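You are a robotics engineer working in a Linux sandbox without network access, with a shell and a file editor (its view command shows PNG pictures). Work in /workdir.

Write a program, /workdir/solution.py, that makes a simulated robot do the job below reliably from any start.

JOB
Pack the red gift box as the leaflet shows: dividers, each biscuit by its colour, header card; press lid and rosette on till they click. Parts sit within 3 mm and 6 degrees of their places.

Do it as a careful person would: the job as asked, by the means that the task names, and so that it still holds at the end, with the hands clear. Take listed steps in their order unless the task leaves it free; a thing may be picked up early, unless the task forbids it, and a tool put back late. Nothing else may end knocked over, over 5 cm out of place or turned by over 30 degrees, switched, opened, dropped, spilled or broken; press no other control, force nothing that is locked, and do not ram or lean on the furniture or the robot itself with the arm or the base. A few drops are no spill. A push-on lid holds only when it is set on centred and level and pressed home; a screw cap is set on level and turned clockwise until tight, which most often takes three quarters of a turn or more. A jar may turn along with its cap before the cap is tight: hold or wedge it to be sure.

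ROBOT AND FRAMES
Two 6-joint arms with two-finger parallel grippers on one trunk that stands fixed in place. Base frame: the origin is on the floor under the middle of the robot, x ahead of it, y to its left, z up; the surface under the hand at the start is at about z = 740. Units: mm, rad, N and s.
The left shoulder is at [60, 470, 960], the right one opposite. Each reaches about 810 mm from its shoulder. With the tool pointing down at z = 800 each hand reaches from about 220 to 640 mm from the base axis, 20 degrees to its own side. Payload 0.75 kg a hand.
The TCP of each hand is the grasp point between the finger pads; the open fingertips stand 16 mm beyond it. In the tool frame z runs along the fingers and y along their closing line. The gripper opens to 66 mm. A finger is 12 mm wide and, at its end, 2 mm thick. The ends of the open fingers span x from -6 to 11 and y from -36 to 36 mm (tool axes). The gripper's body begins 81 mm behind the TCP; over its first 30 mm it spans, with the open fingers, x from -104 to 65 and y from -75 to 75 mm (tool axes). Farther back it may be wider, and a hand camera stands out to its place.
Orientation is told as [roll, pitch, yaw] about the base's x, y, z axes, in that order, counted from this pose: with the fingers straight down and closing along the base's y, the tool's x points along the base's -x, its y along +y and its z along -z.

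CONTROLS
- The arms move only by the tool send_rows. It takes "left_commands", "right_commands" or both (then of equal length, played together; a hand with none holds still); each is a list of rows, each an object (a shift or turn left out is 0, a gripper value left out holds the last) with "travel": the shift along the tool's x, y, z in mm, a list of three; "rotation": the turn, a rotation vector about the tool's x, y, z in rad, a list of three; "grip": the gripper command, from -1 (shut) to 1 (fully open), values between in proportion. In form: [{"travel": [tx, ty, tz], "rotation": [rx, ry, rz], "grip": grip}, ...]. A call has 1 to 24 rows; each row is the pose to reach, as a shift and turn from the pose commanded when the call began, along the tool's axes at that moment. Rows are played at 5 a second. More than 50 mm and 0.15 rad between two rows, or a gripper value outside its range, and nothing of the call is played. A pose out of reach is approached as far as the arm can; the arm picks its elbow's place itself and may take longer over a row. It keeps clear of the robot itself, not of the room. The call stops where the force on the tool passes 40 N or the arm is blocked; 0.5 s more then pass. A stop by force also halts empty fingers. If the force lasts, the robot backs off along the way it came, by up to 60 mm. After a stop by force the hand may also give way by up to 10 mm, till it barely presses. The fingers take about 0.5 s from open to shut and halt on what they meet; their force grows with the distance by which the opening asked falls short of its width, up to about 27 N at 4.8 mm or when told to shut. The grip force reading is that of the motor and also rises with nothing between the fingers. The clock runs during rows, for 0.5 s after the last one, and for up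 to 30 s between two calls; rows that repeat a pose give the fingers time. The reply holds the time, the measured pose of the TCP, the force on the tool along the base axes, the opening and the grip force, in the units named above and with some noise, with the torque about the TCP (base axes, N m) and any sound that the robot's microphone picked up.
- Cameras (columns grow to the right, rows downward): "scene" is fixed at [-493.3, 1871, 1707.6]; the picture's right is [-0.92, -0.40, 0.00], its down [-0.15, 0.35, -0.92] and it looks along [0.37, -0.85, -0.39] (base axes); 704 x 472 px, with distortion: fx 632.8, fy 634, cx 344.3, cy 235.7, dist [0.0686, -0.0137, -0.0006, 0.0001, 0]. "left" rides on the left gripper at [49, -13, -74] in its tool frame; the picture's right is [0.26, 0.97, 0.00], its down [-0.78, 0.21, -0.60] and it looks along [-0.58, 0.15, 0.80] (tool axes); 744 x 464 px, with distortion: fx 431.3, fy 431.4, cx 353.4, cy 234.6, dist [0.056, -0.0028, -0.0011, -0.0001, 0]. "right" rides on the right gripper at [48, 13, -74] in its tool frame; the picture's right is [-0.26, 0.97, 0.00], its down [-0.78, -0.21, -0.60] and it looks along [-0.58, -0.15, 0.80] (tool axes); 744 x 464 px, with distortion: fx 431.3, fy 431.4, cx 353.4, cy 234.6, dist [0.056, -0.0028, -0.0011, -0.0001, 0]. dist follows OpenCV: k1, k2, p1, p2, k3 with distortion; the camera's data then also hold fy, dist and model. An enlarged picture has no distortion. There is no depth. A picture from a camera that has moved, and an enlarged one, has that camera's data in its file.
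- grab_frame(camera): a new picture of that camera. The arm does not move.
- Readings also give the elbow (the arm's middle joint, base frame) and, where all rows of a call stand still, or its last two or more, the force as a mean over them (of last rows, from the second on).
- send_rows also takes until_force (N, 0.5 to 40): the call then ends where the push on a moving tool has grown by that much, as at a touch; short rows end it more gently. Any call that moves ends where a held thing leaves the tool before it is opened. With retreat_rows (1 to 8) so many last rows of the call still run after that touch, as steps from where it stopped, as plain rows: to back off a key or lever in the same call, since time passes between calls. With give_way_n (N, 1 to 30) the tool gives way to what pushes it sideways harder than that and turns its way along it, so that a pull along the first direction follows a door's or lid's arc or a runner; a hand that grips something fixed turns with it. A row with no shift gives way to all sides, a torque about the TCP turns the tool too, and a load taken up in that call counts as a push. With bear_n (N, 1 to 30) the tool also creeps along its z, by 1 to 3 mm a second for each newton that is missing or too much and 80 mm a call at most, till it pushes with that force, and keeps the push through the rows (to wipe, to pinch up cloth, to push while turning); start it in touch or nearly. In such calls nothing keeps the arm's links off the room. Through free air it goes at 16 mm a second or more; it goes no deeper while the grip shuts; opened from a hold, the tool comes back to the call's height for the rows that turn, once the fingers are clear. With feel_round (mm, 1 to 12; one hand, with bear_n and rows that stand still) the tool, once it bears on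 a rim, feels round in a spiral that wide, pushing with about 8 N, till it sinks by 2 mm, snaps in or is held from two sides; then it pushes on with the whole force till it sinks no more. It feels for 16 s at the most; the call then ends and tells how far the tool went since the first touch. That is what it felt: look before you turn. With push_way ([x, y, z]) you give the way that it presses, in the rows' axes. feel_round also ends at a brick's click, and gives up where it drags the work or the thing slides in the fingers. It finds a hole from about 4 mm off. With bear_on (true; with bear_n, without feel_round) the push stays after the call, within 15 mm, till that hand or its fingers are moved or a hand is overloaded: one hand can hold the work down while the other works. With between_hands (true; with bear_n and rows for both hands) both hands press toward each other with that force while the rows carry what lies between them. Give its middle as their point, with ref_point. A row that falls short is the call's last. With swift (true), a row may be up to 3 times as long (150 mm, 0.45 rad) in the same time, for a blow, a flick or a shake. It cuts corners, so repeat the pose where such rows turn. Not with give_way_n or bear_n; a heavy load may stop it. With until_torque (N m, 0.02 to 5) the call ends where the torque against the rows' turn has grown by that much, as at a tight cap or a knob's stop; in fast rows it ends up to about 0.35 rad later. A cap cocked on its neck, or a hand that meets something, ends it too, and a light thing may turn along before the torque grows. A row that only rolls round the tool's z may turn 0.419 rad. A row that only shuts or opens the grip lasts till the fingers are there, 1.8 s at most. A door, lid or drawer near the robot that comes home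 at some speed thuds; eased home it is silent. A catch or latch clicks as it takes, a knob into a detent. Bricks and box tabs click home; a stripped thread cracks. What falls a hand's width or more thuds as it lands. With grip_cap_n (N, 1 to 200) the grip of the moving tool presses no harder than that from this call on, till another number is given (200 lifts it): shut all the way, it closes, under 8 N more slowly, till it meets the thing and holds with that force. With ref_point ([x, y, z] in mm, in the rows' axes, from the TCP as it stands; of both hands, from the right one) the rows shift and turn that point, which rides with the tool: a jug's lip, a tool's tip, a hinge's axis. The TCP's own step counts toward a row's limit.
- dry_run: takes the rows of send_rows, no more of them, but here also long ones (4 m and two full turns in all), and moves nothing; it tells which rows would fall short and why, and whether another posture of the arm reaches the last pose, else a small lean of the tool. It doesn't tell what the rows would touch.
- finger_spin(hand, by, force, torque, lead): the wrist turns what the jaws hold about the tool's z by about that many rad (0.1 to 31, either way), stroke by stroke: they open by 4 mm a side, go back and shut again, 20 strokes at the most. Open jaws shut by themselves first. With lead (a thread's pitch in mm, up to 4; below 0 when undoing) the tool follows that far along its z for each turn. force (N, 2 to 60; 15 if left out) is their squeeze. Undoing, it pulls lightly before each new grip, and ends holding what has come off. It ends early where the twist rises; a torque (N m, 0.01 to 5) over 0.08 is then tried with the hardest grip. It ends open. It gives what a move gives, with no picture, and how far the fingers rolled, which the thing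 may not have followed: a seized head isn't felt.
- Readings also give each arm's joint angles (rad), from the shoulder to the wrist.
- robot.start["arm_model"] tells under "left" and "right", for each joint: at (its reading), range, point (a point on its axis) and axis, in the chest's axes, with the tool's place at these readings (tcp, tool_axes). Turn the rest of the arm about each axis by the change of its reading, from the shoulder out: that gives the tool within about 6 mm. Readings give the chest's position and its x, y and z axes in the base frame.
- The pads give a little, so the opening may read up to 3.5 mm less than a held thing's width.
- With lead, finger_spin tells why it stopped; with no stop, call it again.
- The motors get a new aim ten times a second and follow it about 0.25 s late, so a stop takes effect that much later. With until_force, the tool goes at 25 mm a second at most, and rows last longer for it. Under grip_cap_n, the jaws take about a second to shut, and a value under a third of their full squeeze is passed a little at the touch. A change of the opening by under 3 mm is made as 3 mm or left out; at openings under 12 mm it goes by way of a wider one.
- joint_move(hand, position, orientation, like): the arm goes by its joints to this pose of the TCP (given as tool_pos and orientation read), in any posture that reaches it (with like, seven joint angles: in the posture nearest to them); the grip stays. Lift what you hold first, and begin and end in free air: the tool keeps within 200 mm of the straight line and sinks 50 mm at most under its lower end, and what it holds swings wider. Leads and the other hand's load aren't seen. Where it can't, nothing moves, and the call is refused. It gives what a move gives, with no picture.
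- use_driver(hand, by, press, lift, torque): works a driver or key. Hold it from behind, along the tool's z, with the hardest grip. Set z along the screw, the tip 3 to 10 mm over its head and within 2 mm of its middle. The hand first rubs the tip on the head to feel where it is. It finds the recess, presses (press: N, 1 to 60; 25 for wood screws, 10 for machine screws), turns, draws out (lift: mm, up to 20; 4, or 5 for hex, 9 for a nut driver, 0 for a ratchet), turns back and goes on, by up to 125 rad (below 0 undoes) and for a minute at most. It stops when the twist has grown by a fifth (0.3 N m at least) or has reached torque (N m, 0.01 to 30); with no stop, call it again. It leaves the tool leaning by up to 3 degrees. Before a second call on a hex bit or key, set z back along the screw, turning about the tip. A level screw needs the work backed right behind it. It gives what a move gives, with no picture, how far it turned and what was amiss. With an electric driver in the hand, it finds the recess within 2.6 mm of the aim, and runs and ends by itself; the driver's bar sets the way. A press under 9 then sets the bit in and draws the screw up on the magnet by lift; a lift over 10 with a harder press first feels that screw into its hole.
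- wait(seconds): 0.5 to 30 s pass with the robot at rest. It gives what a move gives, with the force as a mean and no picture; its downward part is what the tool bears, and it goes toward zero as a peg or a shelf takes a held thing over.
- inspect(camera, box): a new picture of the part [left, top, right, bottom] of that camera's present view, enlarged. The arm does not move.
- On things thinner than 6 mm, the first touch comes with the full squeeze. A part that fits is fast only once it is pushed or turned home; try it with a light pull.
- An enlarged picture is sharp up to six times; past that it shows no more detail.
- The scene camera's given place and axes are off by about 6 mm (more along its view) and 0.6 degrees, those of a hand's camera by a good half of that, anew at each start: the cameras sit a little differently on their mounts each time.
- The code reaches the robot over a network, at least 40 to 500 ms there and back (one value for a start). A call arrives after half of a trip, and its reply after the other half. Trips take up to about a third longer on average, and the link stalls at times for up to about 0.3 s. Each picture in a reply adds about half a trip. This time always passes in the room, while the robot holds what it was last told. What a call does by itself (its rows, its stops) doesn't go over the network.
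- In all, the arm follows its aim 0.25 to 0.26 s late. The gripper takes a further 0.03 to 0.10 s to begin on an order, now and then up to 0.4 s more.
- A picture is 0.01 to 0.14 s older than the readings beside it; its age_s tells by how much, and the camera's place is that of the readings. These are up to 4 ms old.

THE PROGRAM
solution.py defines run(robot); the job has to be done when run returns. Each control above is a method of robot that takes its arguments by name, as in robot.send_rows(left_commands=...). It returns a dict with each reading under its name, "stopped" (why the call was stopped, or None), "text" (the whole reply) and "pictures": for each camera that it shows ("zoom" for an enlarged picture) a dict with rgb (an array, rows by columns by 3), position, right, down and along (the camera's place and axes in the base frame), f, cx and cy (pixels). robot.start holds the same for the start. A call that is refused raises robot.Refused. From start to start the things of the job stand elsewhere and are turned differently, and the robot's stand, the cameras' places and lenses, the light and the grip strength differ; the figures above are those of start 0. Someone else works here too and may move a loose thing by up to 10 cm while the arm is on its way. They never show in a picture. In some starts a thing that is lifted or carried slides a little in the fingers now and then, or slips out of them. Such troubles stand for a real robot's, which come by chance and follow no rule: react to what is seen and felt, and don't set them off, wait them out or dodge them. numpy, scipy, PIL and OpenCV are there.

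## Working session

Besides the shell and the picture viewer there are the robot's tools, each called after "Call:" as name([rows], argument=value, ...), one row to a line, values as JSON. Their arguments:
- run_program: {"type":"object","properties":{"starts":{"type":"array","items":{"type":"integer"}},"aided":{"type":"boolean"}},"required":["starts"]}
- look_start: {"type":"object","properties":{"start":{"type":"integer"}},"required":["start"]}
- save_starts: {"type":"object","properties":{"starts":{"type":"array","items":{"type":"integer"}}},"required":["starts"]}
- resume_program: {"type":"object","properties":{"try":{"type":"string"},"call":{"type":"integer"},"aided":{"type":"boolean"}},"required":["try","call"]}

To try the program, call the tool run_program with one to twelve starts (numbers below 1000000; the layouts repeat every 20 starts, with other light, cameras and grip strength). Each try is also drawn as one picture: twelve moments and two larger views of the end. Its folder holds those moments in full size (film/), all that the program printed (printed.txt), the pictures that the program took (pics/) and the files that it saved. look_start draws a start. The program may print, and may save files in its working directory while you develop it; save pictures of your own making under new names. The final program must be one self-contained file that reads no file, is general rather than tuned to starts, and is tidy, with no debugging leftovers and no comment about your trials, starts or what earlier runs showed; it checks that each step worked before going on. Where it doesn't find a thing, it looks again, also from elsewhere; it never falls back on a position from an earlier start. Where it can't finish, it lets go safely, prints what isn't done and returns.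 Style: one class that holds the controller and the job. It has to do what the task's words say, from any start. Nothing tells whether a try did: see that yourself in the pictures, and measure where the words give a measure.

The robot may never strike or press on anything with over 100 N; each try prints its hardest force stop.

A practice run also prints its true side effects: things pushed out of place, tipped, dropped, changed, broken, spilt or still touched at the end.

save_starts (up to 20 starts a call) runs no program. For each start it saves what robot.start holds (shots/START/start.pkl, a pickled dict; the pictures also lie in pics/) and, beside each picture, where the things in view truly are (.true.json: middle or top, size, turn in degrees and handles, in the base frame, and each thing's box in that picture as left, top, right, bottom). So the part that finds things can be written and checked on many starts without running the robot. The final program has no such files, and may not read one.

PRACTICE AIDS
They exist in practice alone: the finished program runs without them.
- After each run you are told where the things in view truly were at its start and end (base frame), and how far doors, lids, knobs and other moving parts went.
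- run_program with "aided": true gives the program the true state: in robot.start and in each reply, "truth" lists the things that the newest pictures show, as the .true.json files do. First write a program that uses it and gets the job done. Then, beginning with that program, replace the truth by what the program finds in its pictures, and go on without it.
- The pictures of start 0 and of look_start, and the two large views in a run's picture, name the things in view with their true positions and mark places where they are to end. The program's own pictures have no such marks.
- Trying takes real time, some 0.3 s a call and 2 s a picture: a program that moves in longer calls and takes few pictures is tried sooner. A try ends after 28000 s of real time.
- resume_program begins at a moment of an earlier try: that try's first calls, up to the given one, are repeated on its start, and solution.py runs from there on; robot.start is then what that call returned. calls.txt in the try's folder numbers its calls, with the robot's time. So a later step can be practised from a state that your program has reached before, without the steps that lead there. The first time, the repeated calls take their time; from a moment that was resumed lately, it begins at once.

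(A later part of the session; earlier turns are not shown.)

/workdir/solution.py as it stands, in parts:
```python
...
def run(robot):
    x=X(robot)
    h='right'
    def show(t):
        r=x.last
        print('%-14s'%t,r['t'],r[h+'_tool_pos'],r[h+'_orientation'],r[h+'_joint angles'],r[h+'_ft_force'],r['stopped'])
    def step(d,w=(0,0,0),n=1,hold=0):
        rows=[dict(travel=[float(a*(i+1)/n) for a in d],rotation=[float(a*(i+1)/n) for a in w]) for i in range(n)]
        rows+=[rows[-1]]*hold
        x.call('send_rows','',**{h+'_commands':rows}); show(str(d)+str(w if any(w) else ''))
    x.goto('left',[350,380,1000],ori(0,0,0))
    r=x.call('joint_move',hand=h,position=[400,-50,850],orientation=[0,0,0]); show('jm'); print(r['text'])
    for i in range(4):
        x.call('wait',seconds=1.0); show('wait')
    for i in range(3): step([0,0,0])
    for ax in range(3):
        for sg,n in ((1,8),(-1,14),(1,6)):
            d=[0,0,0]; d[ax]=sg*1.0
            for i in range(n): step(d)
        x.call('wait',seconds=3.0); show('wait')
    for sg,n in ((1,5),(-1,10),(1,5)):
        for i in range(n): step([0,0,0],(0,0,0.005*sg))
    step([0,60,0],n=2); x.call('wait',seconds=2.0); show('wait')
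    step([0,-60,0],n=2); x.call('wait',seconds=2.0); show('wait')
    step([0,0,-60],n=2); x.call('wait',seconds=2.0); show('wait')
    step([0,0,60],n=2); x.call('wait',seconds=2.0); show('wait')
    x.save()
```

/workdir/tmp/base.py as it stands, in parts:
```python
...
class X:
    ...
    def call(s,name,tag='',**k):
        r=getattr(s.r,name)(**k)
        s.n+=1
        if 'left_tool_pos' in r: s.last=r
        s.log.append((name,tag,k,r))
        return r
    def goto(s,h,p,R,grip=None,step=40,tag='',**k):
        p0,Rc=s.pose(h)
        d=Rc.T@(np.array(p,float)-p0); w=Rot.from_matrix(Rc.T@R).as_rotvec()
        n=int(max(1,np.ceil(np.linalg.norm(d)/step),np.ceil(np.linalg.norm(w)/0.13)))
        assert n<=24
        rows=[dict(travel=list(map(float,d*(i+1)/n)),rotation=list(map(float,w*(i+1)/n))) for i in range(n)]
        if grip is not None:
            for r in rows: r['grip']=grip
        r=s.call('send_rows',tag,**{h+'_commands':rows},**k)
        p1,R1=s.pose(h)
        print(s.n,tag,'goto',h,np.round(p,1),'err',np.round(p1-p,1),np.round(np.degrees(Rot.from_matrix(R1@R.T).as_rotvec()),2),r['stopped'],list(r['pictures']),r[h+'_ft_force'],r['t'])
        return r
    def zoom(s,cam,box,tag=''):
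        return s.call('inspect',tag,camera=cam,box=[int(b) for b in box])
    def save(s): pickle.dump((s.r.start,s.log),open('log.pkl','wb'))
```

```bash
cd /workdir; cat $(ls -d runs/* | tail -1)/printed.txt | grep -v "^left"
```

```text
1  goto left [ 350  380 1000] err [ 1.4 -2.7 -2.4] [ 0.12  0.8  -0.12] None [] [10.2, -3.8, 3.5] 1.6
jm             3.2 [396.8, -55.3, 842.6] [-0.02, 0.014, 0.002] [0.888, 0.778, 0.0, 1.098, 0.0, 1.292, 0.887] [-11.1, -14.3, 0.6] None
t: 3.2
right_tool_pos: [396.8, -55.3, 842.6]
right_orientation: [-0.02, 0.014, 0.002]
right_ft_force: [-11.1, -14.3, 0.6]
right_ft_torque: [-0.19, 0.22, 0.01]
right_finger_gap: 66.0
right_finger_force: 0.1
right_joint angles: [0.888, 0.778, 0.0, 1.098, 0.0, 1.292, 0.887]
right_elbow: [219.9, -274.0, 1131.9]
chest position: [-0.1, 0.0, 960.2]
chest axes: [[1.0, 0.0, 0.0], [0.0, 1.0, 0.0], [0.0, 0.0, 1.0]]
wait           4.8 [397.5, -54.5, 842.3] [-0.018, 0.014, 0.001] [0.888, 0.78, 0.0, 1.093, 0.0, 1.292, 0.887] [-11.1, -13.9, 0.9] None
wait           6.4 [397.7, -54.1, 842.5] [-0.017, 0.012, 0.002] [0.888, 0.78, 0.0, 1.091, 0.0, 1.29, 0.887] [-8.4, -11.9, 0.4] None
wait           8.0 [397.7, -53.9, 842.2] [-0.015, 0.012, 0.002] [0.888, 0.782, 0.0, 1.091, 0.0, 1.29, 0.887] [-7.5, -10.0, 1.4] None
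wait           9.6 [397.8, -53.6, 842.2] [-0.015, 0.012, 0.002] [0.89, 0.782, 0.0, 1.089, 0.0, 1.29, 0.887] [-6.1, -9.4, 0.8] None
[0, 0, 0]      10.4 [397.9, -53.5, 842.2] [-0.015, 0.011, 0.002] [0.89, 0.782, 0.0, 1.089, 0.0, 1.29, 0.887] [-6.6, -9.2, 1.2] None
[0, 0, 0]      11.3 [397.9, -53.4, 842.2] [-0.015, 0.011, 0.002] [0.89, 0.782, 0.0, 1.089, 0.0, 1.29, 0.887] [-6.1, -7.8, 1.3] None
[0, 0, 0]      12.1 [398.0, -53.2, 842.1] [-0.015, 0.011, 0.002] [0.89, 0.782, 0.0, 1.089, 0.0, 1.29, 0.887] [-5.5, -8.0, 0.7] None
[1.0, 0, 0]    12.9 [397.9, -53.1, 842.1] [-0.015, 0.011, 0.0] [0.89, 0.784, 0.0, 1.087, 0.0, 1.29, 0.888] [-0.8, -2.5, 2.7] None
[1.0, 0, 0]    13.7 [397.8, -52.6, 841.6] [-0.014, 0.009, 0.0] [0.89, 0.784, 0.0, 1.089, 0.0, 1.286, 0.89] [6.2, 7.2, 3.4] None
[1.0, 0, 0]    14.5 [396.7, -53.2, 839.9] [-0.016, 0.01, 0.0] [0.892, 0.784, 0.0, 1.096, 0.0, 1.281, 0.89] [8.1, 8.9, 2.0] None
[1.0, 0, 0]    15.3 [395.9, -53.1, 839.2] [-0.018, 0.012, 0.0] [0.894, 0.784, 0.0, 1.098, 0.0, 1.281, 0.892] [8.0, 8.2, 2.0] None
[1.0, 0, 0]    16.2 [393.8, -53.1, 837.9] [-0.02, 0.014, 0.0] [0.895, 0.784, 0.0, 1.103, 0.0, 1.279, 0.895] [7.7, 8.9, 0.9] None
[1.0, 0, 0]    17.0 [393.1, -53.5, 836.4] [-0.021, 0.016, 0.0] [0.897, 0.782, 0.0, 1.108, 0.0, 1.276, 0.895] [8.9, 10.0, 1.0] None
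[1.0, 0, 0]    17.8 [392.4, -54.0, 835.6] [-0.023, 0.016, 0.0] [0.897, 0.782, 0.0, 1.112, 0.0, 1.276, 0.895] [8.6, 9.8, 0.0] None
[1.0, 0, 0]    18.6 [391.2, -53.7, 834.5] [-0.025, 0.017, 0.0] [0.899, 0.782, 0.0, 1.115, 0.0, 1.272, 0.899] [8.6, 10.8, 0.3] None
[-1.0, 0, 0]   19.4 [391.1, -53.8, 834.4] [-0.025, 0.017, 0.0] [0.899, 0.782, 0.0, 1.117, 0.0, 1.272, 0.899] [1.5, 1.4, -0.2] None
[-1.0, 0, 0]   20.2 [391.1, -53.7, 834.4] [-0.025, 0.017, 0.0] [0.899, 0.782, 0.0, 1.117, 0.0, 1.272, 0.899] [-0.9, -2.0, -1.4] None
[-1.0, 0, 0]   21.1 [391.1, -53.6, 834.5] [-0.025, 0.017, 0.0] [0.899, 0.782, 0.0, 1.115, -0.002, 1.272, 0.899] [-5.6, -5.4, -1.1] None
[-1.0, 0, 0]   21.9 [391.3, -53.9, 834.7] [-0.025, 0.017, 0.0] [0.899, 0.782, 0.0, 1.115, -0.002, 1.274, 0.897] [-8.1, -8.8, -2.6] None
[-1.0, 0, 0]   22.7 [391.8, -53.2, 836.0] [-0.023, 0.016, 0.0] [0.899, 0.782, 0.0, 1.11, -0.002, 1.278, 0.897] [-11.4, -12.5, -2.1] None
[-1.0, 0, 0]   23.5 [393.2, -54.1, 836.6] [-0.023, 0.016, 0.0] [0.895, 0.782, 0.0, 1.108, -0.002, 1.279, 0.895] [-10.5, -12.8, -2.7] None
[-1.0, 0, 0]   24.3 [394.2, -52.7, 838.7] [-0.019, 0.014, 0.0] [0.895, 0.782, 0.0, 1.101, -0.002, 1.283, 0.895] [-12.0, -14.0, -0.2] None
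[-1.0, 0, 0]   25.1 [396.0, -52.4, 840.6] [-0.016, 0.011, 0.0] [0.894, 0.784, 0.0, 1.093, -0.002, 1.285, 0.892] [-12.2, -14.4, 1.0] None
[-1.0, 0, 0]   25.9 [396.9, -52.7, 840.8] [-0.016, 0.011, 0.0] [0.892, 0.784, 0.0, 1.093, -0.002, 1.286, 0.89] [-12.9, -16.0, -1.2] None
[-1.0, 0, 0]   26.8 [397.7, -52.8, 841.6] [-0.016, 0.011, 0.002] [0.89, 0.784, 0.0, 1.089, -0.002, 1.288, 0.888] [-14.0, -16.3, -0.6] None
[-1.0, 0, 0]   27.6 [398.9, -52.8, 841.6] [-0.016, 0.011, 0.002] [0.888, 0.785, 0.0, 1.084, -0.002, 1.29, 0.887] [-13.0, -15.2, -1.2] None
[-1.0, 0, 0]   28.4 [400.0, -51.9, 841.7] [-0.014, 0.011, 0.002] [0.888, 0.792, 0.0, 1.073, -0.002, 1.293, 0.887] [-14.3, -16.0, -0.4] None
[-1.0, 0, 0]   29.2 [401.2, -52.4, 842.4] [-0.014, 0.011, 0.002] [0.887, 0.792, 0.0, 1.07, -0.002, 1.297, 0.885] [-13.2, -15.7, -0.8] None
[-1.0, 0, 0]   30.0 [402.3, -51.9, 842.0] [-0.014, 0.011, 0.002] [0.885, 0.796, 0.0, 1.063, -0.002, 1.3, 0.883] [-14.0, -16.8, -0.5] None
[1.0, 0, 0]    30.9 [402.4, -51.9, 842.1] [-0.014, 0.009, 0.002] [0.885, 0.796, 0.0, 1.063, -0.002, 1.3, 0.883] [-6.6, -7.7, 1.4] None
[1.0, 0, 0]    31.7 [402.5, -51.9, 842.0] [-0.014, 0.009, 0.002] [0.885, 0.798, 0.0, 1.063, -0.002, 1.3, 0.883] [-1.7, -1.8, 1.0] None
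[1.0, 0, 0]    32.5 [402.5, -51.9, 841.9] [-0.014, 0.009, 0.002] [0.885, 0.798, 0.0, 1.063, -0.002, 1.3, 0.883] [2.3, 2.7, 2.3] None
[1.0, 0, 0]    33.4 [401.7, -52.5, 840.1] [-0.016, 0.011, 0.002] [0.885, 0.798, 0.0, 1.07, -0.002, 1.295, 0.883] [8.4, 8.1, 1.7] None
[1.0, 0, 0]    34.2 [400.9, -52.4, 839.7] [-0.016, 0.011, 0.002] [0.887, 0.798, 0.0, 1.07, -0.002, 1.293, 0.885] [7.1, 8.4, 2.6] None
[1.0, 0, 0]    35.0 [399.9, -52.9, 837.8] [-0.019, 0.012, 0.002] [0.888, 0.798, 0.0, 1.077, -0.002, 1.29, 0.887] [5.1, 4.6, 0.6] None
wait           38.6 [399.0, -52.8, 837.3] [-0.019, 0.014, 0.002] [0.888, 0.798, 0.0, 1.079, -0.002, 1.29, 0.887] [3.8, 3.3, 0.3] None
[0, 1.0, 0]    39.4 [398.9, -52.9, 837.3] [-0.019, 0.014, 0.002] [0.888, 0.798, 0.0, 1.079, -0.002, 1.29, 0.887] [3.2, 2.5, 0.5] None
[0, 1.0, 0]    40.3 [398.6, -52.6, 837.3] [-0.019, 0.014, 0.002] [0.89, 0.798, 0.0, 1.079, -0.002, 1.29, 0.888] [-3.6, -5.7, -0.6] None
[0, 1.0, 0]    41.1 [397.8, -52.5, 837.5] [-0.021, 0.014, 0.0] [0.892, 0.798, 0.0, 1.079, -0.002, 1.293, 0.89] [-10.6, -13.3, -0.9] None
[0, 1.0, 0]    41.9 [398.6, -50.7, 839.4] [-0.017, 0.013, 0.0] [0.892, 0.798, 0.0, 1.072, -0.002, 1.295, 0.89] [-13.5, -14.7, -1.2] None
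[0, 1.0, 0]    42.7 [398.4, -49.7, 840.5] [-0.015, 0.011, 0.0] [0.894, 0.798, 0.0, 1.066, -0.002, 1.297, 0.892] [-12.8, -16.9, -0.4] None
[0, 1.0, 0]    43.5 [398.4, -48.5, 842.0] [-0.015, 0.011, 0.0] [0.895, 0.798, 0.0, 1.061, -0.002, 1.302, 0.894] [-13.3, -17.3, 0.3] None
[0, 1.0, 0]    44.3 [398.0, -47.8, 841.8] [-0.015, 0.011, 0.0] [0.897, 0.801, 0.0, 1.056, -0.002, 1.304, 0.895] [-12.1, -17.5, -0.9] None
[0, 1.0, 0]    45.2 [397.8, -46.3, 841.6] [-0.015, 0.011, 0.0] [0.897, 0.805, 0.0, 1.049, -0.002, 1.306, 0.897] [-12.9, -17.8, 0.2] None
[0, -1.0, 0]   46.0 [397.9, -46.2, 841.5] [-0.015, 0.011, 0.0] [0.897, 0.805, 0.0, 1.049, -0.002, 1.307, 0.897] [-5.4, -7.0, 1.3] None
[0, -1.0, 0]   46.8 [397.9, -46.2, 841.5] [-0.015, 0.011, 0.0] [0.897, 0.805, 0.0, 1.049, -0.002, 1.307, 0.897] [-0.9, -2.0, 1.5] None
[0, -1.0, 0]   47.6 [397.9, -46.2, 841.4] [-0.015, 0.011, 0.0] [0.897, 0.805, 0.0, 1.049, -0.002, 1.306, 0.897] [-1.4, -2.8, 1.6] None
[0, -1.0, 0]   48.4 [397.6, -47.4, 839.8] [-0.017, 0.011, 0.0] [0.897, 0.805, 0.0, 1.054, -0.002, 1.304, 0.897] [7.2, 9.1, 2.7] None
[0, -1.0, 0]   49.3 [397.7, -48.6, 838.0] [-0.019, 0.014, 0.0] [0.895, 0.805, 0.0, 1.061, -0.002, 1.3, 0.895] [7.3, 10.4, 1.4] None
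[0, -1.0, 0]   50.1 [397.6, -48.8, 837.8] [-0.019, 0.014, 0.0] [0.895, 0.805, 0.0, 1.061, -0.002, 1.299, 0.895] [8.0, 9.2, 1.7] None
[0, -1.0, 0]   50.9 [397.4, -50.8, 835.4] [-0.022, 0.016, 0.0] [0.894, 0.805, 0.0, 1.07, -0.002, 1.295, 0.892] [9.5, 12.2, 0.9] None
[0, -1.0, 0]   51.7 [397.3, -52.5, 833.4] [-0.026, 0.017, 0.0] [0.892, 0.805, 0.0, 1.077, -0.002, 1.292, 0.892] [10.1, 12.7, 0.9] None
[0, -1.0, 0]   52.5 [397.2, -53.0, 833.0] [-0.026, 0.019, 0.0] [0.892, 0.805, 0.0, 1.079, -0.002, 1.292, 0.89] [10.1, 13.9, 0.1] None
[0, -1.0, 0]   53.4 [396.3, -55.0, 830.3] [-0.03, 0.023, 0.0] [0.89, 0.805, 0.0, 1.091, -0.002, 1.285, 0.888] [12.4, 14.2, -1.9] None
[0, -1.0, 0]   54.2 [396.3, -55.2, 830.2] [-0.031, 0.023, 0.0] [0.89, 0.805, 0.0, 1.091, -0.002, 1.285, 0.888] [11.3, 13.7, -1.0] None
[0, -1.0, 0]   55.0 [395.6, -56.8, 827.7] [-0.035, 0.026, 0.0] [0.888, 0.803, 0.0, 1.101, -0.002, 1.281, 0.887] [12.3, 16.3, -2.4] None
[0, -1.0, 0]   55.8 [395.6, -58.0, 826.6] [-0.035, 0.026, 0.002] [0.888, 0.803, 0.0, 1.105, -0.002, 1.278, 0.887] [13.5, 16.6, -2.4] None
[0, -1.0, 0]   56.6 [395.3, -59.5, 825.7] [-0.038, 0.028, 0.002] [0.887, 0.801, 0.0, 1.112, -0.002, 1.276, 0.885] [13.5, 18.2, -2.8] None
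[0, 1.0, 0]    57.4 [395.5, -59.4, 825.7] [-0.036, 0.028, 0.002] [0.887, 0.801, 0.0, 1.112, -0.002, 1.274, 0.885] [13.3, 17.3, -2.9] None
[0, 1.0, 0]    58.2 [395.5, -59.4, 825.8] [-0.036, 0.028, 0.002] [0.887, 0.801, 0.0, 1.114, -0.002, 1.274, 0.885] [4.0, 5.1, -4.7] None
[0, 1.0, 0]    59.1 [395.4, -59.4, 826.1] [-0.036, 0.028, 0.002] [0.887, 0.801, 0.0, 1.112, -0.002, 1.276, 0.885] [-3.6, -3.2, -4.4] None
[0, 1.0, 0]    59.9 [395.8, -58.7, 827.4] [-0.035, 0.026, 0.002] [0.887, 0.799, 0.0, 1.107, -0.002, 1.279, 0.885] [-5.6, -8.0, -4.9] None
[0, 1.0, 0]    60.7 [396.3, -57.7, 829.3] [-0.033, 0.024, 0.002] [0.887, 0.799, 0.0, 1.101, -0.002, 1.281, 0.885] [-6.2, -8.5, -3.5] None
[0, 1.0, 0]    61.5 [397.2, -56.4, 831.5] [-0.03, 0.022, 0.002] [0.888, 0.799, 0.0, 1.094, -0.002, 1.286, 0.887] [-7.9, -9.3, -3.4] None
wait           65.2 [397.6, -55.3, 832.5] [-0.028, 0.021, 0.001] [0.888, 0.799, 0.0, 1.091, -0.002, 1.286, 0.887] [-3.5, -6.4, -3.1] None
[0, 0, 1.0]    66.0 [397.6, -55.2, 832.7] [-0.028, 0.019, 0.001] [0.888, 0.799, 0.0, 1.091, -0.002, 1.286, 0.887] [1.6, 1.6, -1.5] None
[0, 0, 1.0]    66.8 [397.8, -54.9, 832.7] [-0.026, 0.019, 0.001] [0.888, 0.799, 0.0, 1.091, -0.002, 1.285, 0.887] [3.1, 3.0, 0.7] None
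[0, 0, 1.0]    67.6 [397.5, -54.8, 833.0] [-0.025, 0.018, 0.002] [0.888, 0.799, 0.0, 1.091, -0.002, 1.283, 0.887] [1.0, -0.1, -0.2] None
[0, 0, 1.0]    68.4 [397.6, -54.5, 833.0] [-0.025, 0.018, 0.002] [0.888, 0.799, 0.0, 1.091, -0.002, 1.283, 0.887] [-0.9, -1.0, 1.2] None
[0, 0, 1.0]    69.3 [398.5, -53.8, 832.8] [-0.021, 0.014, 0.002] [0.888, 0.799, 0.0, 1.091, -0.002, 1.278, 0.887] [4.4, 4.4, 0.8] None
[0, 0, 1.0]    70.1 [398.8, -53.4, 832.6] [-0.019, 0.012, 0.002] [0.888, 0.799, 0.0, 1.091, -0.002, 1.274, 0.887] [4.7, 6.4, 1.8] None
[0, 0, 1.0]    70.9 [398.8, -53.3, 832.5] [-0.017, 0.012, 0.002] [0.888, 0.799, 0.0, 1.091, -0.002, 1.274, 0.887] [1.4, 2.8, 1.2] None
[0, 0, 1.0]    71.7 [398.5, -53.3, 832.7] [-0.017, 0.012, 0.002] [0.888, 0.799, 0.0, 1.093, -0.002, 1.272, 0.887] [4.9, 4.0, 2.6] None
[0, 0, -1.0]   72.5 [398.3, -53.3, 832.6] [-0.017, 0.012, 0.002] [0.888, 0.799, 0.0, 1.093, -0.002, 1.272, 0.887] [4.7, 3.9, 2.0] None
[0, 0, -1.0]   73.3 [398.3, -53.3, 832.5] [-0.017, 0.012, 0.002] [0.89, 0.799, 0.0, 1.093, -0.002, 1.272, 0.888] [-0.8, -2.3, 0.8] None
[0, 0, -1.0]   74.2 [398.2, -53.3, 832.5] [-0.017, 0.012, 0.002] [0.89, 0.799, 0.0, 1.093, -0.002, 1.272, 0.888] [-1.9, -2.2, 0.6] None
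[0, 0, -1.0]   75.0 [397.9, -53.6, 832.2] [-0.021, 0.014, 0.002] [0.89, 0.799, 0.0, 1.093, -0.002, 1.276, 0.888] [-2.4, -2.7, -1.0] None
[0, 0, -1.0]   75.8 [397.8, -53.7, 832.2] [-0.021, 0.014, 0.002] [0.89, 0.799, 0.0, 1.093, -0.002, 1.276, 0.888] [1.4, 2.0, -0.9] None
[0, 0, -1.0]   76.6 [397.6, -53.9, 832.2] [-0.023, 0.016, 0.002] [0.89, 0.799, 0.0, 1.093, -0.002, 1.278, 0.888] [2.1, 2.5, -1.9] None
[0, 0, -1.0]   77.4 [397.3, -54.6, 832.2] [-0.024, 0.017, 0.002] [0.89, 0.799, 0.0, 1.093, -0.002, 1.281, 0.888] [-0.2, -1.2, -2.4] None
[0, 0, -1.0]   78.2 [397.2, -54.5, 832.4] [-0.024, 0.017, 0.002] [0.89, 0.799, 0.0, 1.091, -0.002, 1.281, 0.888] [-1.0, -0.2, -2.1] None
[0, 0, -1.0]   79.0 [396.9, -54.8, 832.5] [-0.026, 0.019, 0.002] [0.89, 0.799, 0.0, 1.091, -0.002, 1.285, 0.888] [-1.8, -3.0, -3.2] None
[0, 0, -1.0]   79.9 [396.4, -55.3, 833.2] [-0.03, 0.021, 0.002] [0.89, 0.799, 0.0, 1.091, -0.002, 1.288, 0.888] [-6.5, -6.8, -3.6] None
[0, 0, -1.0]   80.7 [396.4, -55.3, 833.4] [-0.03, 0.021, 0.002] [0.89, 0.799, 0.0, 1.091, -0.002, 1.29, 0.888] [-1.1, -1.8, -3.8] None
[0, 0, -1.0]   81.5 [396.2, -55.5, 834.1] [-0.032, 0.023, 0.002] [0.89, 0.799, 0.0, 1.087, -0.002, 1.295, 0.888] [-6.8, -9.1, -4.0] None
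[0, 0, -1.0]   82.4 [396.2, -55.4, 834.5] [-0.032, 0.023, 0.002] [0.89, 0.798, 0.0, 1.087, -0.002, 1.297, 0.888] [-5.2, -5.3, -3.5] None
[0, 0, -1.0]   83.2 [396.0, -55.7, 834.6] [-0.033, 0.025, 0.002] [0.89, 0.798, 0.0, 1.086, -0.002, 1.3, 0.888] [-5.2, -6.2, -4.1] None
[0, 0, 1.0]    84.0 [396.1, -55.6, 834.9] [-0.033, 0.025, 0.002] [0.89, 0.798, 0.0, 1.086, -0.002, 1.3, 0.888] [-1.0, -1.9, -1.9] None
[0, 0, 1.0]    84.8 [396.2, -55.5, 835.1] [-0.033, 0.025, 0.002] [0.89, 0.798, 0.0, 1.086, -0.002, 1.3, 0.888] [-1.7, -2.6, -2.0] None
[0, 0, 1.0]    85.6 [396.1, -55.2, 835.5] [-0.032, 0.023, 0.002] [0.89, 0.798, 0.0, 1.084, -0.002, 1.299, 0.888] [1.6, 1.6, -0.7] None
[0, 0, 1.0]    86.4 [396.7, -54.6, 835.5] [-0.028, 0.021, 0.002] [0.89, 0.798, 0.0, 1.084, -0.002, 1.295, 0.888] [6.0, 6.4, -0.3] None
[0, 0, 1.0]    87.2 [396.7, -54.5, 835.6] [-0.028, 0.019, 0.002] [0.89, 0.798, 0.0, 1.084, -0.002, 1.295, 0.888] [-0.8, 0.0, -0.1] None
[0, 0, 1.0]    88.0 [397.3, -53.8, 835.5] [-0.025, 0.017, 0.002] [0.89, 0.798, 0.0, 1.086, -0.002, 1.29, 0.888] [6.1, 8.1, 0.2] None
wait           91.7 [397.2, -54.0, 835.3] [-0.025, 0.017, 0.002] [0.89, 0.796, 0.0, 1.087, -0.002, 1.29, 0.888] [3.7, 5.6, 0.5] None
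[0, 0, 0](0, 0, 0.005) 92.5 [396.8, -54.3, 835.4] [-0.026, 0.019, -0.004] [0.89, 0.798, 0.0, 1.086, -0.002, 1.292, 0.892] [-7.3, -8.5, -2.5] None
[0, 0, 0](0, 0, 0.005) 93.3 [396.9, -54.2, 835.5] [-0.026, 0.019, -0.004] [0.89, 0.798, 0.0, 1.086, -0.002, 1.292, 0.892] [-7.1, -7.9, -1.6] None
[0, 0, 0](0, 0, 0.005) 94.1 [396.9, -54.2, 835.7] [-0.027, 0.019, -0.009] [0.89, 0.798, 0.0, 1.086, 0.0, 1.293, 0.897] [-7.4, -8.4, -0.8] None
[0, 0, 0](0, 0, 0.005) 94.9 [397.0, -54.1, 835.9] [-0.026, 0.019, -0.014] [0.89, 0.798, 0.0, 1.084, 0.0, 1.293, 0.902] [-7.0, -8.2, -1.0] None
[0, 0, 0](0, 0, 0.005) 95.7 [397.0, -54.1, 836.0] [-0.026, 0.019, -0.017] [0.89, 0.798, 0.0, 1.084, 0.0, 1.295, 0.906] [-6.4, -8.2, -1.4] None
[0, 0, 0](0, 0, -0.005) 96.5 [397.3, -54.0, 836.3] [-0.026, 0.019, -0.017] [0.89, 0.798, 0.0, 1.084, 0.0, 1.295, 0.906] [-6.1, -8.8, -1.9] None
[0, 0, 0](0, 0, -0.005) 97.3 [397.3, -54.0, 836.4] [-0.026, 0.019, -0.017] [0.89, 0.798, 0.0, 1.082, 0.0, 1.295, 0.906] [-7.0, -9.0, -1.9] None
[0, 0, 0](0, 0, -0.005) 98.2 [397.3, -54.0, 836.6] [-0.026, 0.019, -0.01] [0.89, 0.798, 0.0, 1.082, 0.0, 1.295, 0.901] [-6.6, -8.9, -2.5] None
[0, 0, 0](0, 0, -0.005) 99.0 [397.4, -53.9, 836.7] [-0.026, 0.019, -0.01] [0.89, 0.798, 0.0, 1.08, 0.0, 1.297, 0.899] [-6.9, -7.7, -1.9] None
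[0, 0, 0](0, 0, -0.005) 99.8 [397.3, -53.8, 836.7] [-0.024, 0.019, -0.004] [0.89, 0.798, 0.0, 1.08, 0.0, 1.297, 0.892] [-5.7, -8.4, -1.2] None
[0, 0, 0](0, 0, -0.005) 100.6 [397.4, -53.7, 836.8] [-0.025, 0.019, 0.004] [0.89, 0.798, 0.0, 1.08, 0.0, 1.297, 0.885] [-6.9, -8.2, -1.1] None
[0, 0, 0](0, 0, -0.005) 101.4 [397.5, -53.6, 836.9] [-0.025, 0.019, 0.005] [0.89, 0.798, 0.0, 1.08, 0.0, 1.297, 0.885] [-1.5, -0.5, 0.4] None
[0, 0, 0](0, 0, -0.005) 102.2 [397.5, -53.6, 836.9] [-0.025, 0.019, 0.012] [0.89, 0.798, 0.0, 1.08, 0.0, 1.297, 0.876] [0.4, 2.4, 0.3] None
[0, 0, 0](0, 0, -0.005) 103.0 [397.5, -53.6, 836.9] [-0.025, 0.02, 0.019] [0.89, 0.798, 0.0, 1.08, 0.0, 1.297, 0.869] [-6.1, -7.4, -1.4] None
[0, 0, 0](0, 0, -0.005) 103.9 [397.6, -53.5, 837.0] [-0.025, 0.02, 0.019] [0.89, 0.798, 0.0, 1.079, 0.0, 1.297, 0.869] [-7.0, -5.8, -0.8] None
[0, 0, 0](0, 0, 0.005) 104.7 [397.7, -53.5, 837.0] [-0.023, 0.02, 0.021] [0.89, 0.798, 0.0, 1.079, 0.0, 1.297, 0.867] [-1.3, 0.1, 0.9] None
[0, 0, 0](0, 0, 0.005) 105.5 [397.7, -53.5, 837.0] [-0.023, 0.019, 0.017] [0.89, 0.798, 0.0, 1.079, 0.0, 1.297, 0.871] [1.3, 1.7, 0.2] None
[0, 0, 0](0, 0, 0.005) 106.5 [397.7, -53.5, 837.0] [-0.023, 0.019, 0.016] [0.89, 0.798, 0.0, 1.079, 0.0, 1.297, 0.873] [0.3, 1.5, 0.3] None
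[0, 0, 0](0, 0, 0.005) 107.2 [397.7, -53.5, 837.0] [-0.023, 0.019, 0.012] [0.888, 0.798, 0.0, 1.079, 0.0, 1.297, 0.876] [0.8, 2.4, 1.4] None
[0, 0, 0](0, 0, 0.005) 108.1 [397.7, -53.6, 837.0] [-0.023, 0.019, 0.009] [0.888, 0.798, 0.0, 1.079, 0.0, 1.297, 0.88] [1.9, 2.0, 1.3] None
[0, 60, 0]     109.1 [398.1, 5.6, 840.2] [-0.017, 0.014, 0.002] [0.953, 1.038, 0.0, 0.602, 0.002, 1.524, 0.949] [-15.2, -20.5, -1.1] None
wait           111.7 [398.3, 6.8, 841.0] [-0.017, 0.012, 0.0] [0.953, 1.045, 0.0, 0.586, 0.0, 1.531, 0.951] [-13.1, -20.8, -0.7] None
[0, -60, 0]    112.7 [395.9, -52.5, 825.4] [-0.039, 0.031, -0.002] [0.894, 0.826, 0.0, 1.066, 0.0, 1.299, 0.894] [13.2, 16.8, -2.8] None
wait           115.4 [395.1, -54.0, 824.7] [-0.039, 0.031, -0.002] [0.892, 0.822, 0.0, 1.077, 0.0, 1.293, 0.892] [12.2, 15.3, -3.5] None
[0, 0, -60]    116.4 [394.9, -54.5, 879.3] [-0.046, 0.037, 0.0] [0.892, 0.766, 0.0, 0.993, 0.0, 1.442, 0.892] [-2.7, -2.8, -7.2] None
wait           119.0 [395.1, -54.1, 881.6] [-0.044, 0.035, -0.002] [0.892, 0.764, 0.0, 0.99, 0.0, 1.445, 0.892] [-1.6, -1.6, -6.5] None
[0, 0, 60]     120.0 [398.5, -50.5, 847.5] [-0.007, 0.005, 0.0] [0.892, 0.778, 0.0, 1.077, 0.0, 1.297, 0.89] [4.2, 4.4, 3.8] None
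wait           122.6 [397.8, -51.4, 844.7] [-0.011, 0.007, 0.0] [0.892, 0.78, 0.0, 1.086, 0.0, 1.29, 0.89] [3.2, 2.8, 4.0] None
```

```bash
cd /workdir; cat > tmp/t.py <<'E'
import pickle,numpy as np,cv2,json
def proj(c,P):
    v=P-c['position']; x=v@c['right']/(v@c['along']); y=v@c['down']/(v@c['along'])
    k=c.get('dist',np.zeros(5)); r2=x*x+y*y; s=1+k[0]*r2+k[1]*r2*r2
    return c['cx']+c['f']*(x*s+2*k[2]*x*y+k[3]*(r2+2*x*x)), c['cy']+c.get('fy',c['f'])*(y*s+k[2]*(r2+2*y*y)+2*k[3]*x*y)
ims=[]
for i in range(20):
    d=pickle.load(open(f'shots/{i}/start.pkl','rb'))
    c=d['pictures']['scene']
    X,Y=np.meshgrid(np.arange(760,180,-3.),np.arange(620,-680,-3.),indexing='ij')
    u,v=proj(c,np.dstack([X,Y,X*0+755]))
    im=cv2.remap(c['rgb'],u.astype('f4'),v.astype('f4'),1)
    f=im.astype(float); red=(f[...,0]>2.2*f[...,1])&(f[...,0]>2*f[...,2])&(f[...,0]>50)
    n,l,st,ce=cv2.connectedComponentsWithStats(red.astype('u1'))
    k=1+np.argmax(st[1:,4]); b=np.array([X[l==k].mean(),Y[l==k].mean()])
    th=json.load(open(f'shots/{i}/pics/000_scene.true.json'))['things']
    print(i,b.round(),'rack',th[1]['centre'][:2],'dR %.0f dL %.0f'%(np.hypot(b[0]-60,b[1]+470),np.hypot(b[0]-60,b[1]-470)))
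    im=im[:,:,::-1].copy()
    for sy in(470,-470): cv2.circle(im,(int((620-sy)/3),int((760-60)/3)),200,(255,0,0),1)
    cv2.putText(im,str(i),(5,20),0,0.7,(0,255,255),2); ims.append(im)
cv2.imwrite('tmp/a.jpg',np.vstack([np.hstack(ims[r*4:r*4+4]) for r in range(5)]))
E
python3 tmp/t.py
```

```text
0 [476. -86.] rack [396.0, -300.0] dR 566 dL 694
1 [447. -97.] rack [396.0, -350.0] dR 538 dL 686
2 [442.  72.] rack [396.0, -200.0] dR 663 dL 552
3 [ 450. -133.] rack [396.0, -350.0] dR 516 dL 718
4 [453. -68.] rack [396.0, -300.0] dR 562 dL 667
5 [ 452. -110.] rack [396.0, -350.0] dR 532 dL 700
6 [538. -46.] rack [496.0, -300.0] dR 639 dL 703
7 [510.  31.] rack [446.0, -250.0] dR 673 dL 628
8 [496.  17.] rack [446.0, -250.0] dR 653 dL 629
9 [466. -74.] rack [396.0, -300.0] dR 567 dL 678
10 [ 444. -137.] rack [396.0, -400.0] dR 508 dL 718
11 [454.  -3.] rack [396.0, -300.0] dR 611 dL 616
12 [ 512. -186.] rack [446.0, -400.0] dR 534 dL 796
13 [461.  21.] rack [396.0, -200.0] dR 634 dL 602
14 [506. -15.] rack [446.0, -300.0] dR 637 dL 659
15 [499. -11.] rack [446.0, -250.0] dR 636 dL 651
16 [464. -84.] rack [396.0, -300.0] dR 559 dL 686
17 [ 450. -147.] rack [396.0, -400.0] dR 506 dL 730
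18 [570. -73.] rack [496.0, -250.0] dR 647 dL 745
19 [506.   9.] rack [446.0, -250.0] dR 655 dL 642
```

View /workdir/tmp/a.jpg

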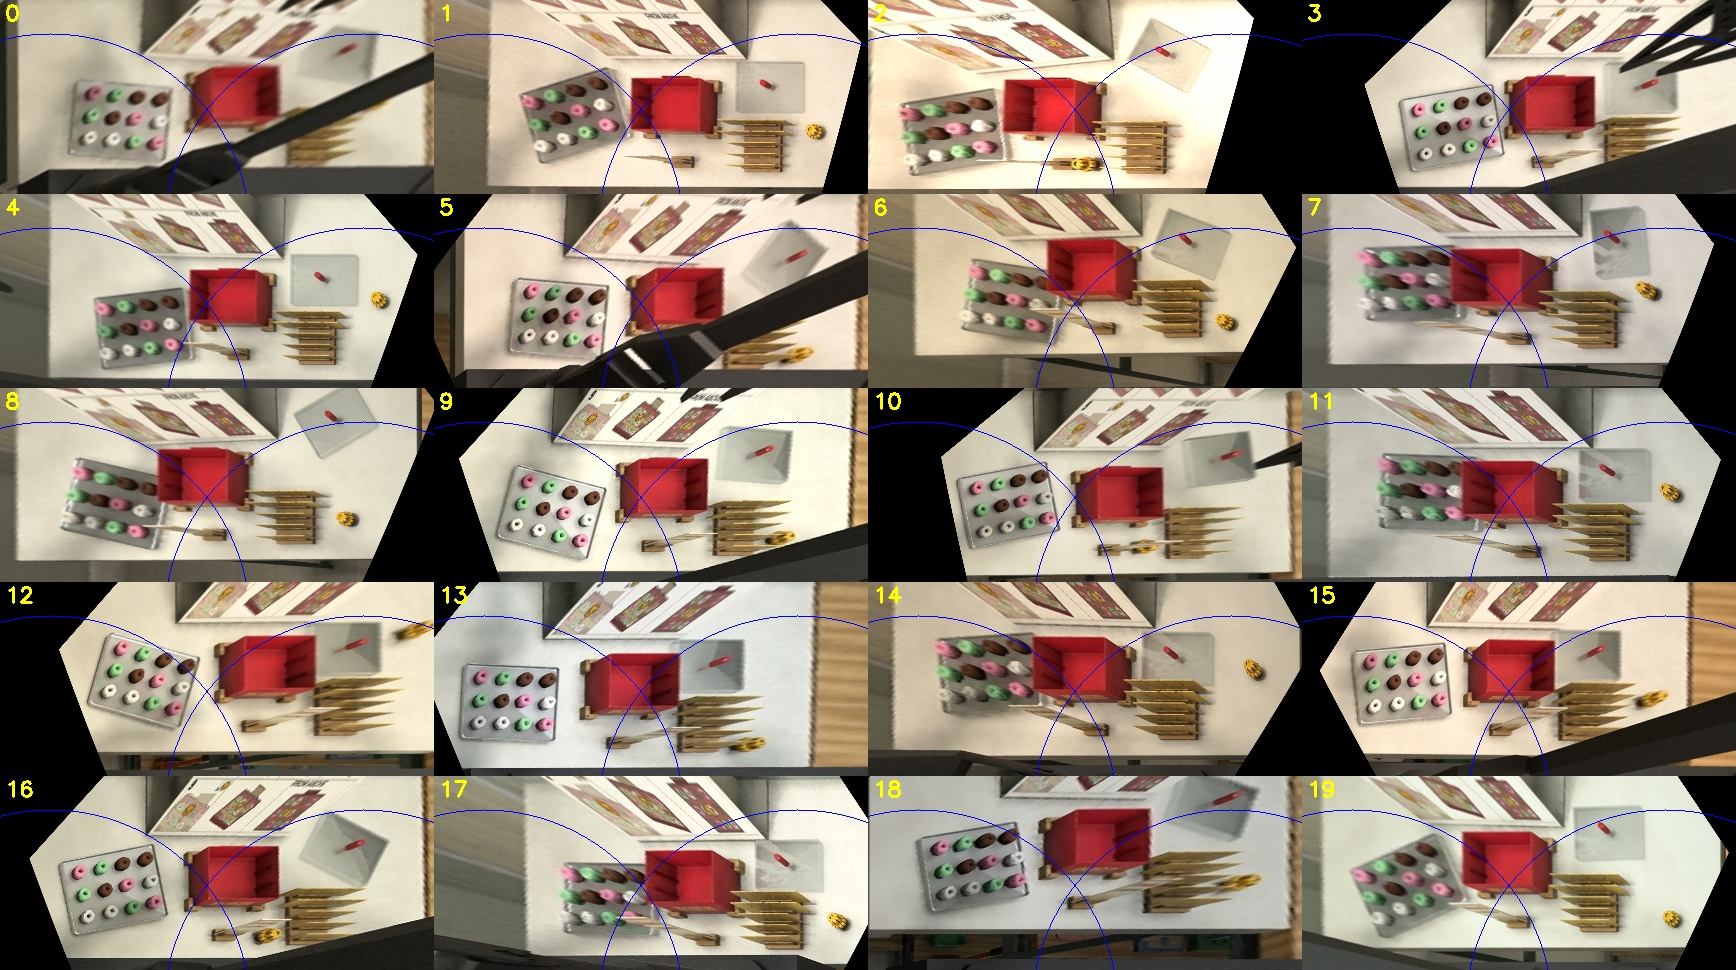

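```bash
cd /workdir; cat > tmp/kin.py <<'E'
import numpy as np
from scipy.spatial.transform import Rotation as Rot
R0=np.diag([-1.,1.,-1.])
def ori(r,p,y): return Rot.from_euler('xyz',[r,p,y]).as_matrix()@R0
def T(R=np.eye(3),p=(0,0,0)):
    M=np.eye(4); M[:3,:3]=R; M[:3,3]=p; return M
def rv(w): return Rot.from_rotvec(w).as_matrix()
def lg(R): return Rot.from_matrix(R).as_rotvec()
J=[0,1,3,4,5,6]
class Kin:
    def __init__(s,start,h):
        m=start['arm_model'][h]; C=np.array(start['chest axes']).T; c=np.array(start['chest position'])
        s.at=np.array(m['at'])[J]; s.pt=np.array(m['point'])[J]@C.T+c; s.ax=np.array(m['axis'])[J]@C.T
        s.ax/=np.linalg.norm(s.ax,axis=1)[:,None]
        s.T0=T(Rot.from_matrix(C@np.array(m['tool_axes']).T).as_matrix(),C@m['tcp']+c)
    def fk(s,q,jac=False):
        M=np.eye(4);A=[];P=[]
        for i in range(6):
            A.append(M[:3,:3]@s.ax[i]);P.append(M[:3,:3]@s.pt[i]+M[:3,3])
            R=rv(s.ax[i]*(q[i]-s.at[i])); M=M@T(R,s.pt[i]-R@s.pt[i])
        M=M@s.T0
        if not jac: return M
        A=np.array(A);return M,np.vstack([np.cross(A,M[:3,3]-np.array(P)).T,A.T])
    def ik(s,G,q):
        q=q.copy()
        for _ in range(30):
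            M,Jm=s.fk(q,True); e=np.r_[G[:3,3]-M[:3,3],lg(G[:3,:3]@M[:3,:3].T)]
            d=np.linalg.solve(Jm,e); q+=d*min(1,0.3/max(1e-9,abs(d).max()))
            if abs(d).max()<1e-7: break
        return q
E
cat > tmp/t.py <<'E'
import pickle,sys
sys.path.insert(0,'tmp')
from kin import *
np.set_printoptions(precision=1,suppress=True,linewidth=200)
st,log=pickle.load(open('runs/004_start1/log.pkl','rb'))
k=Kin(st,'right')
for n,t,a,r in log:
    if n=='send_rows':
        q=np.array(r['right_joint angles'])[J]; M=k.fk(q)
        print(M[:3,3]-r['right_tool_pos'],1000*lg(M[:3,:3]@ori(*r['right_orientation']).T))
st,log=pickle.load(open('runs/005_start1/log.pkl','rb'))
C=None;D=[]
for n,t,a,r in log[1:]:
    if n=='joint_move': C=T(ori(*a['orientation']),a['position'])
    if n=='send_rows':
        row=a['right_commands'][-1]; C=C@T(rv(row['rotation']),row['travel'])
    q=np.array(r['right_joint angles'])[J]; M=k.fk(q)
    D.append(np.r_[r['t'],1000*k.ik(C,q),1000*q,1000*k.ik(T(ori(*r['right_orientation']),r['right_tool_pos']),q),M[:3,3]-r['right_tool_pos']])
D=np.array(D); print(D[:,-3:].std(0),D[:,-3:].mean(0))
import cv2
im=np.full((1200,1500,3),255,np.uint8)
for j in range(6):
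    c=np.median(D[:,1+j]); sc=[6,3,1.5,10,2,3][j]
    for col,off in(((255,0,0),1),((0,0,255),7),((0,160,0),13)):
        cv2.polylines(im,[np.c_[D[:,0]*12,200*j+100-sc*np.clip(D[:,off+j]-c,-95/sc,95/sc)].astype(np.int32)],False,col,1)
    cv2.putText(im,'j%d  %.0f mrad/100px'%(j,100/sc),(5,200*j+15),0,0.5,(0,0,0),1)
cv2.imwrite('tmp/a.png',im)
print(D[-8:,1:7]-D[-8:,7:13])
E
python3 tmp/t.py
```

```text
[-0.4  0.1  0.6] [ 0.6 -1.2 -1. ]
[-0.3  0.4  0.4] [ 1.4 -0.6  0.7]
[-0.   0.1  0. ] [-0.2  0.9  1.2]
[-0.2  0.   0.7] [-1.5  0.  -0.2]
[-0.7  0.3 -0.2] [-0.9  0.8  2.6]
[-0.6  0.6 -0.2] [0.5 0.9 1.7]
[-0.3  0.   0.2] [-0.   1.6  1.1]
[0.  0.1 0.4] [-1.2 -0.9 -0.3]
[ 0.  -0.1  0.2] [-0.9  0.5 -1.3]
[0.3 0.3 0.4] [-0.  -0.1  0.1]
[[  1.2  -1.4 -27.8  -1.3   7.2   4.3]
 [  1.2  -8.4 -11.8   0.7   0.2   2.3]
 [ -4.  -52.   12.5   0.7  -9.5  -5.1]
 [ -2.  -48.    1.5   0.7  -3.5  -3.1]
 [ -2.  -45.4 -20.5   0.7   6.8  -3. ]
 [ -2.  -43.4 -17.5   0.7   3.8  -3. ]
 [ -2.   -4.    1.5   0.7  -7.5  -1.1]
 [ -2.   -6.   -7.5   0.7  -0.5  -1.1]]
```

View /workdir/tmp/a.png

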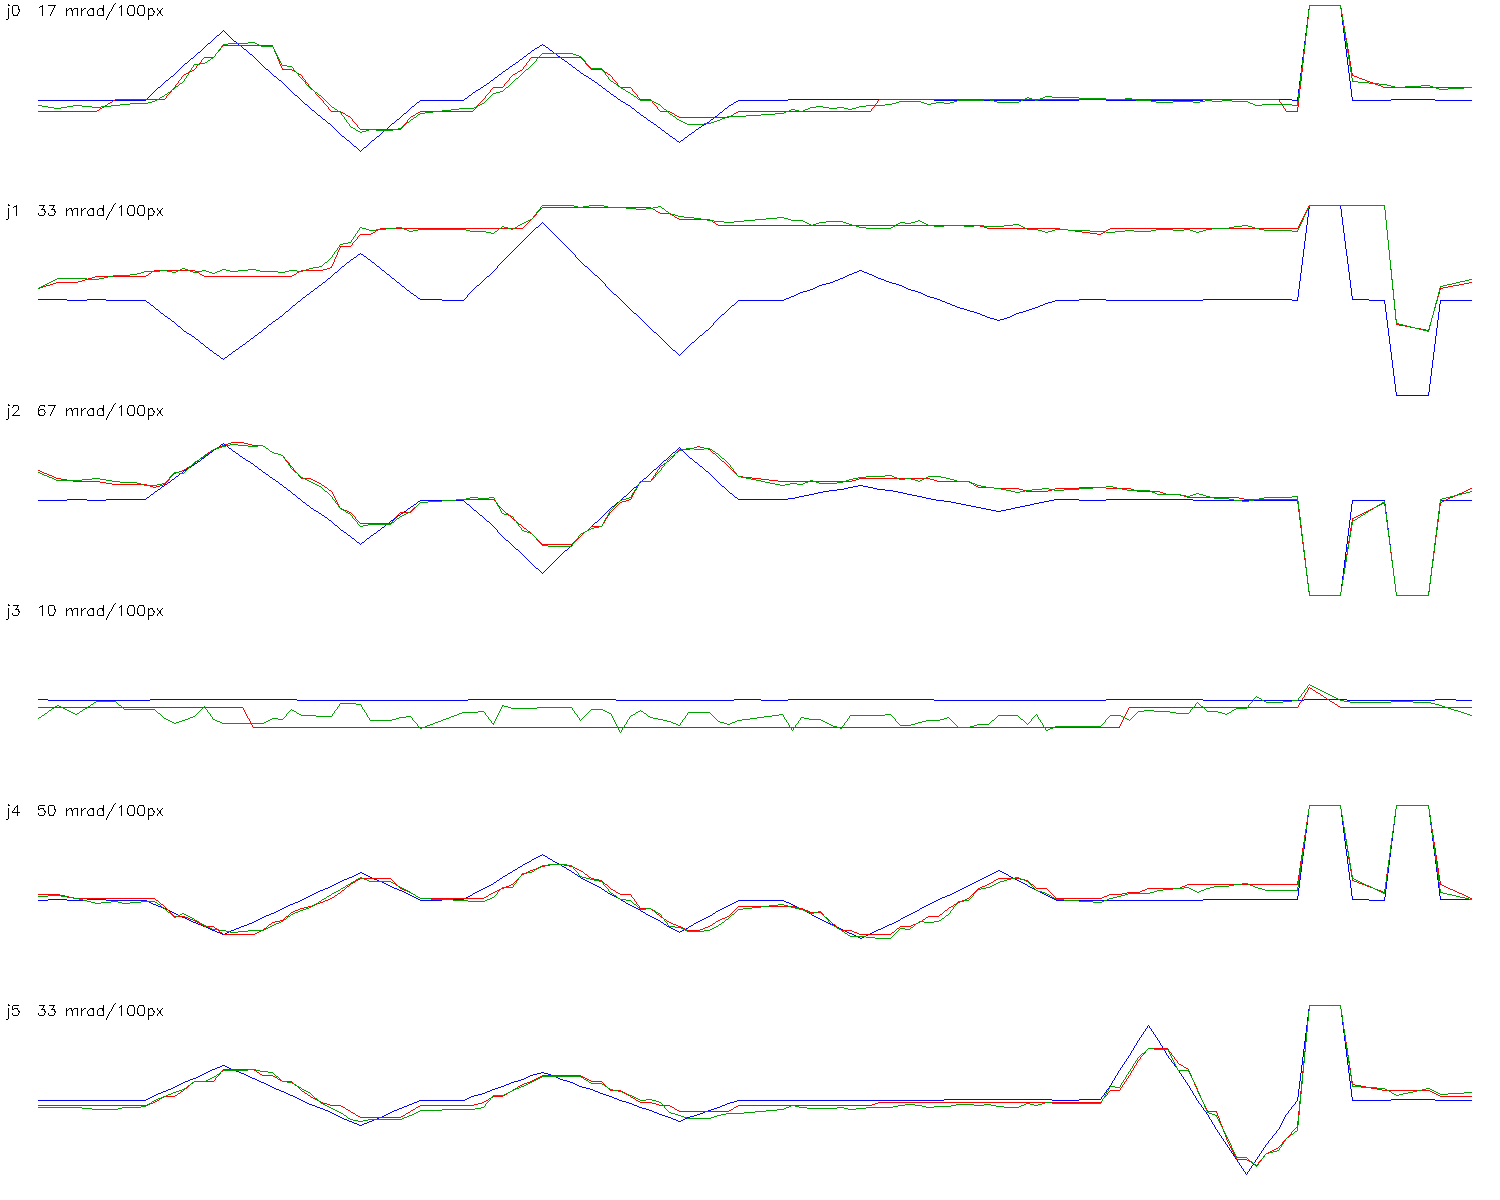

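```bash
cd /workdir; cat > tmp/t.py <<'E'
import pickle,sys
sys.path.insert(0,'tmp')
from kin import *
np.set_printoptions(precision=2,suppress=True,linewidth=200)
st,log=pickle.load(open('runs/005_start1/log.pkl','rb'))
k=Kin(st,'right')
C=None;D=[];TT=[]
for n,t,a,r in log[1:]:
    if n=='joint_move': C=T(ori(*a['orientation']),a['position'])
    if n=='send_rows':
        row=a['right_commands'][-1]; C=C@T(rv(row['rotation']),row['travel'])
    q=np.array(r['right_joint angles'])[J]; q=k.ik(T(ori(*r['right_orientation']),r['right_tool_pos']),q); M,Jm=k.fk(q,True)
    D.append(k.ik(C,q)-q); TT.append(-Jm.T@np.r_[np.array(r['right_ft_force'])/1000,r['right_ft_torque']])
D=np.array(D);TT=np.array(TT)
for j in range(6):
    p=np.polyfit(D[:,j],TT[:,j],1); print(j,p,np.std(TT[:,j]-np.polyval(p,D[:,j])),TT[:,j].min(),TT[:,j].max(),1000*D[:,j].min(),1000*D[:,j].max())
E
python3 tmp/t.py
cat tmp/base.py > solution.py; cat >> solution.py <<'E'
def run(robot):
    x=X(robot)
    def jm(p,o,h='right'): x.call('joint_move',hand=h,position=p,orientation=o); x.call('wait',seconds=0.5)
    def full(h='right'): x.zoom(h,[0,0,744,464])
    def grip(g,h='right'): x.call('send_rows','',**{h+'_commands':[dict(grip=g)]})
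    jm([350,380,1000],[0,0,0],'left')
    jm([380,-110,900],[0,0,0.27]); full()
    for g in (0.5,0,-0.5,-0.75,-1): grip(g); full()
    grip(1)
    for p,o in [([400,-110,960],[0,0,0.27]),([420,-110,900],[0,0.2,0.27]),([440,-170,880],[0,0,1.84]),([440,-200,920],[0,0,1.84]),([440,-60,860],[0,0,-1.3]),([350,-110,840],[0,-0.3,0.27]),([380,-200,880],[0,0,1.0]),([440,-140,830],[0.3,0,1.84])]:
        jm(p,o); full()
    # close-ups: left guides from the right
    jm([426,-30,820],[0,0,1.84]); full(); x.zoom('right',[260,60,500,210])
    jm([470,-130,820],[0,0,-1.3]); full(); x.zoom('right',[260,60,500,210])
    jm([520,-110,830],[0,0,0.27]); full(); x.zoom('right',[220,0,560,210])
    jm([525,-140,850],[0,0,1.84]); full(); x.zoom('right',[260,0,500,150])
    # card
    jm([250,-60,850],[0,-0.3,0.27]); full()
    jm([300,-60,900],[0,0,0.27]); full()
    jm([300,-150,860],[0,0,1.84]); full()
    # rack
    jm([340,-350,820],[0,0,0.27]); full(); x.zoom('right',[260,60,500,210])
    jm([380,-380,860],[0,0,1.84]); full()
    jm([470,-350,900],[0,0,0.27]); full()
    jm([400,-520,860],[0,0,0.27]); full()
    jm([300,-520,770],[0,-0.6,0.27]); full()
    x.save()
E
```

```text
0 [76.26  0.04] 0.32514845476661514 -0.9368399999999988 0.7881299999999993 -4.524316001578099 3.219951812925226
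1 [-28.56  -1.18] 1.7695187689888137 -3.948624737142166 2.7020738708166396 -53.450360549175954 -2.1084784498321962
2 [358.09   1.99] 2.1485438983003893 -6.123503239561896 5.7783437788313945 -28.74118304417761 14.621767260067475
3 [-5.93  0.02] 0.1296741188594442 -0.31499013258886244 0.2687079032227998 -1.497779094437339 3.217870715047027
4 [-177.79   -0.34] 2.098202914453469 -4.979439771754813 4.286274927625836 -10.982822835671646 10.62545717031238
5 [ 6.43 -0.  ] 0.026035175347953538 -0.06970685564466327 0.09012185789626509 -5.670718731527913 10.098534531889914
```

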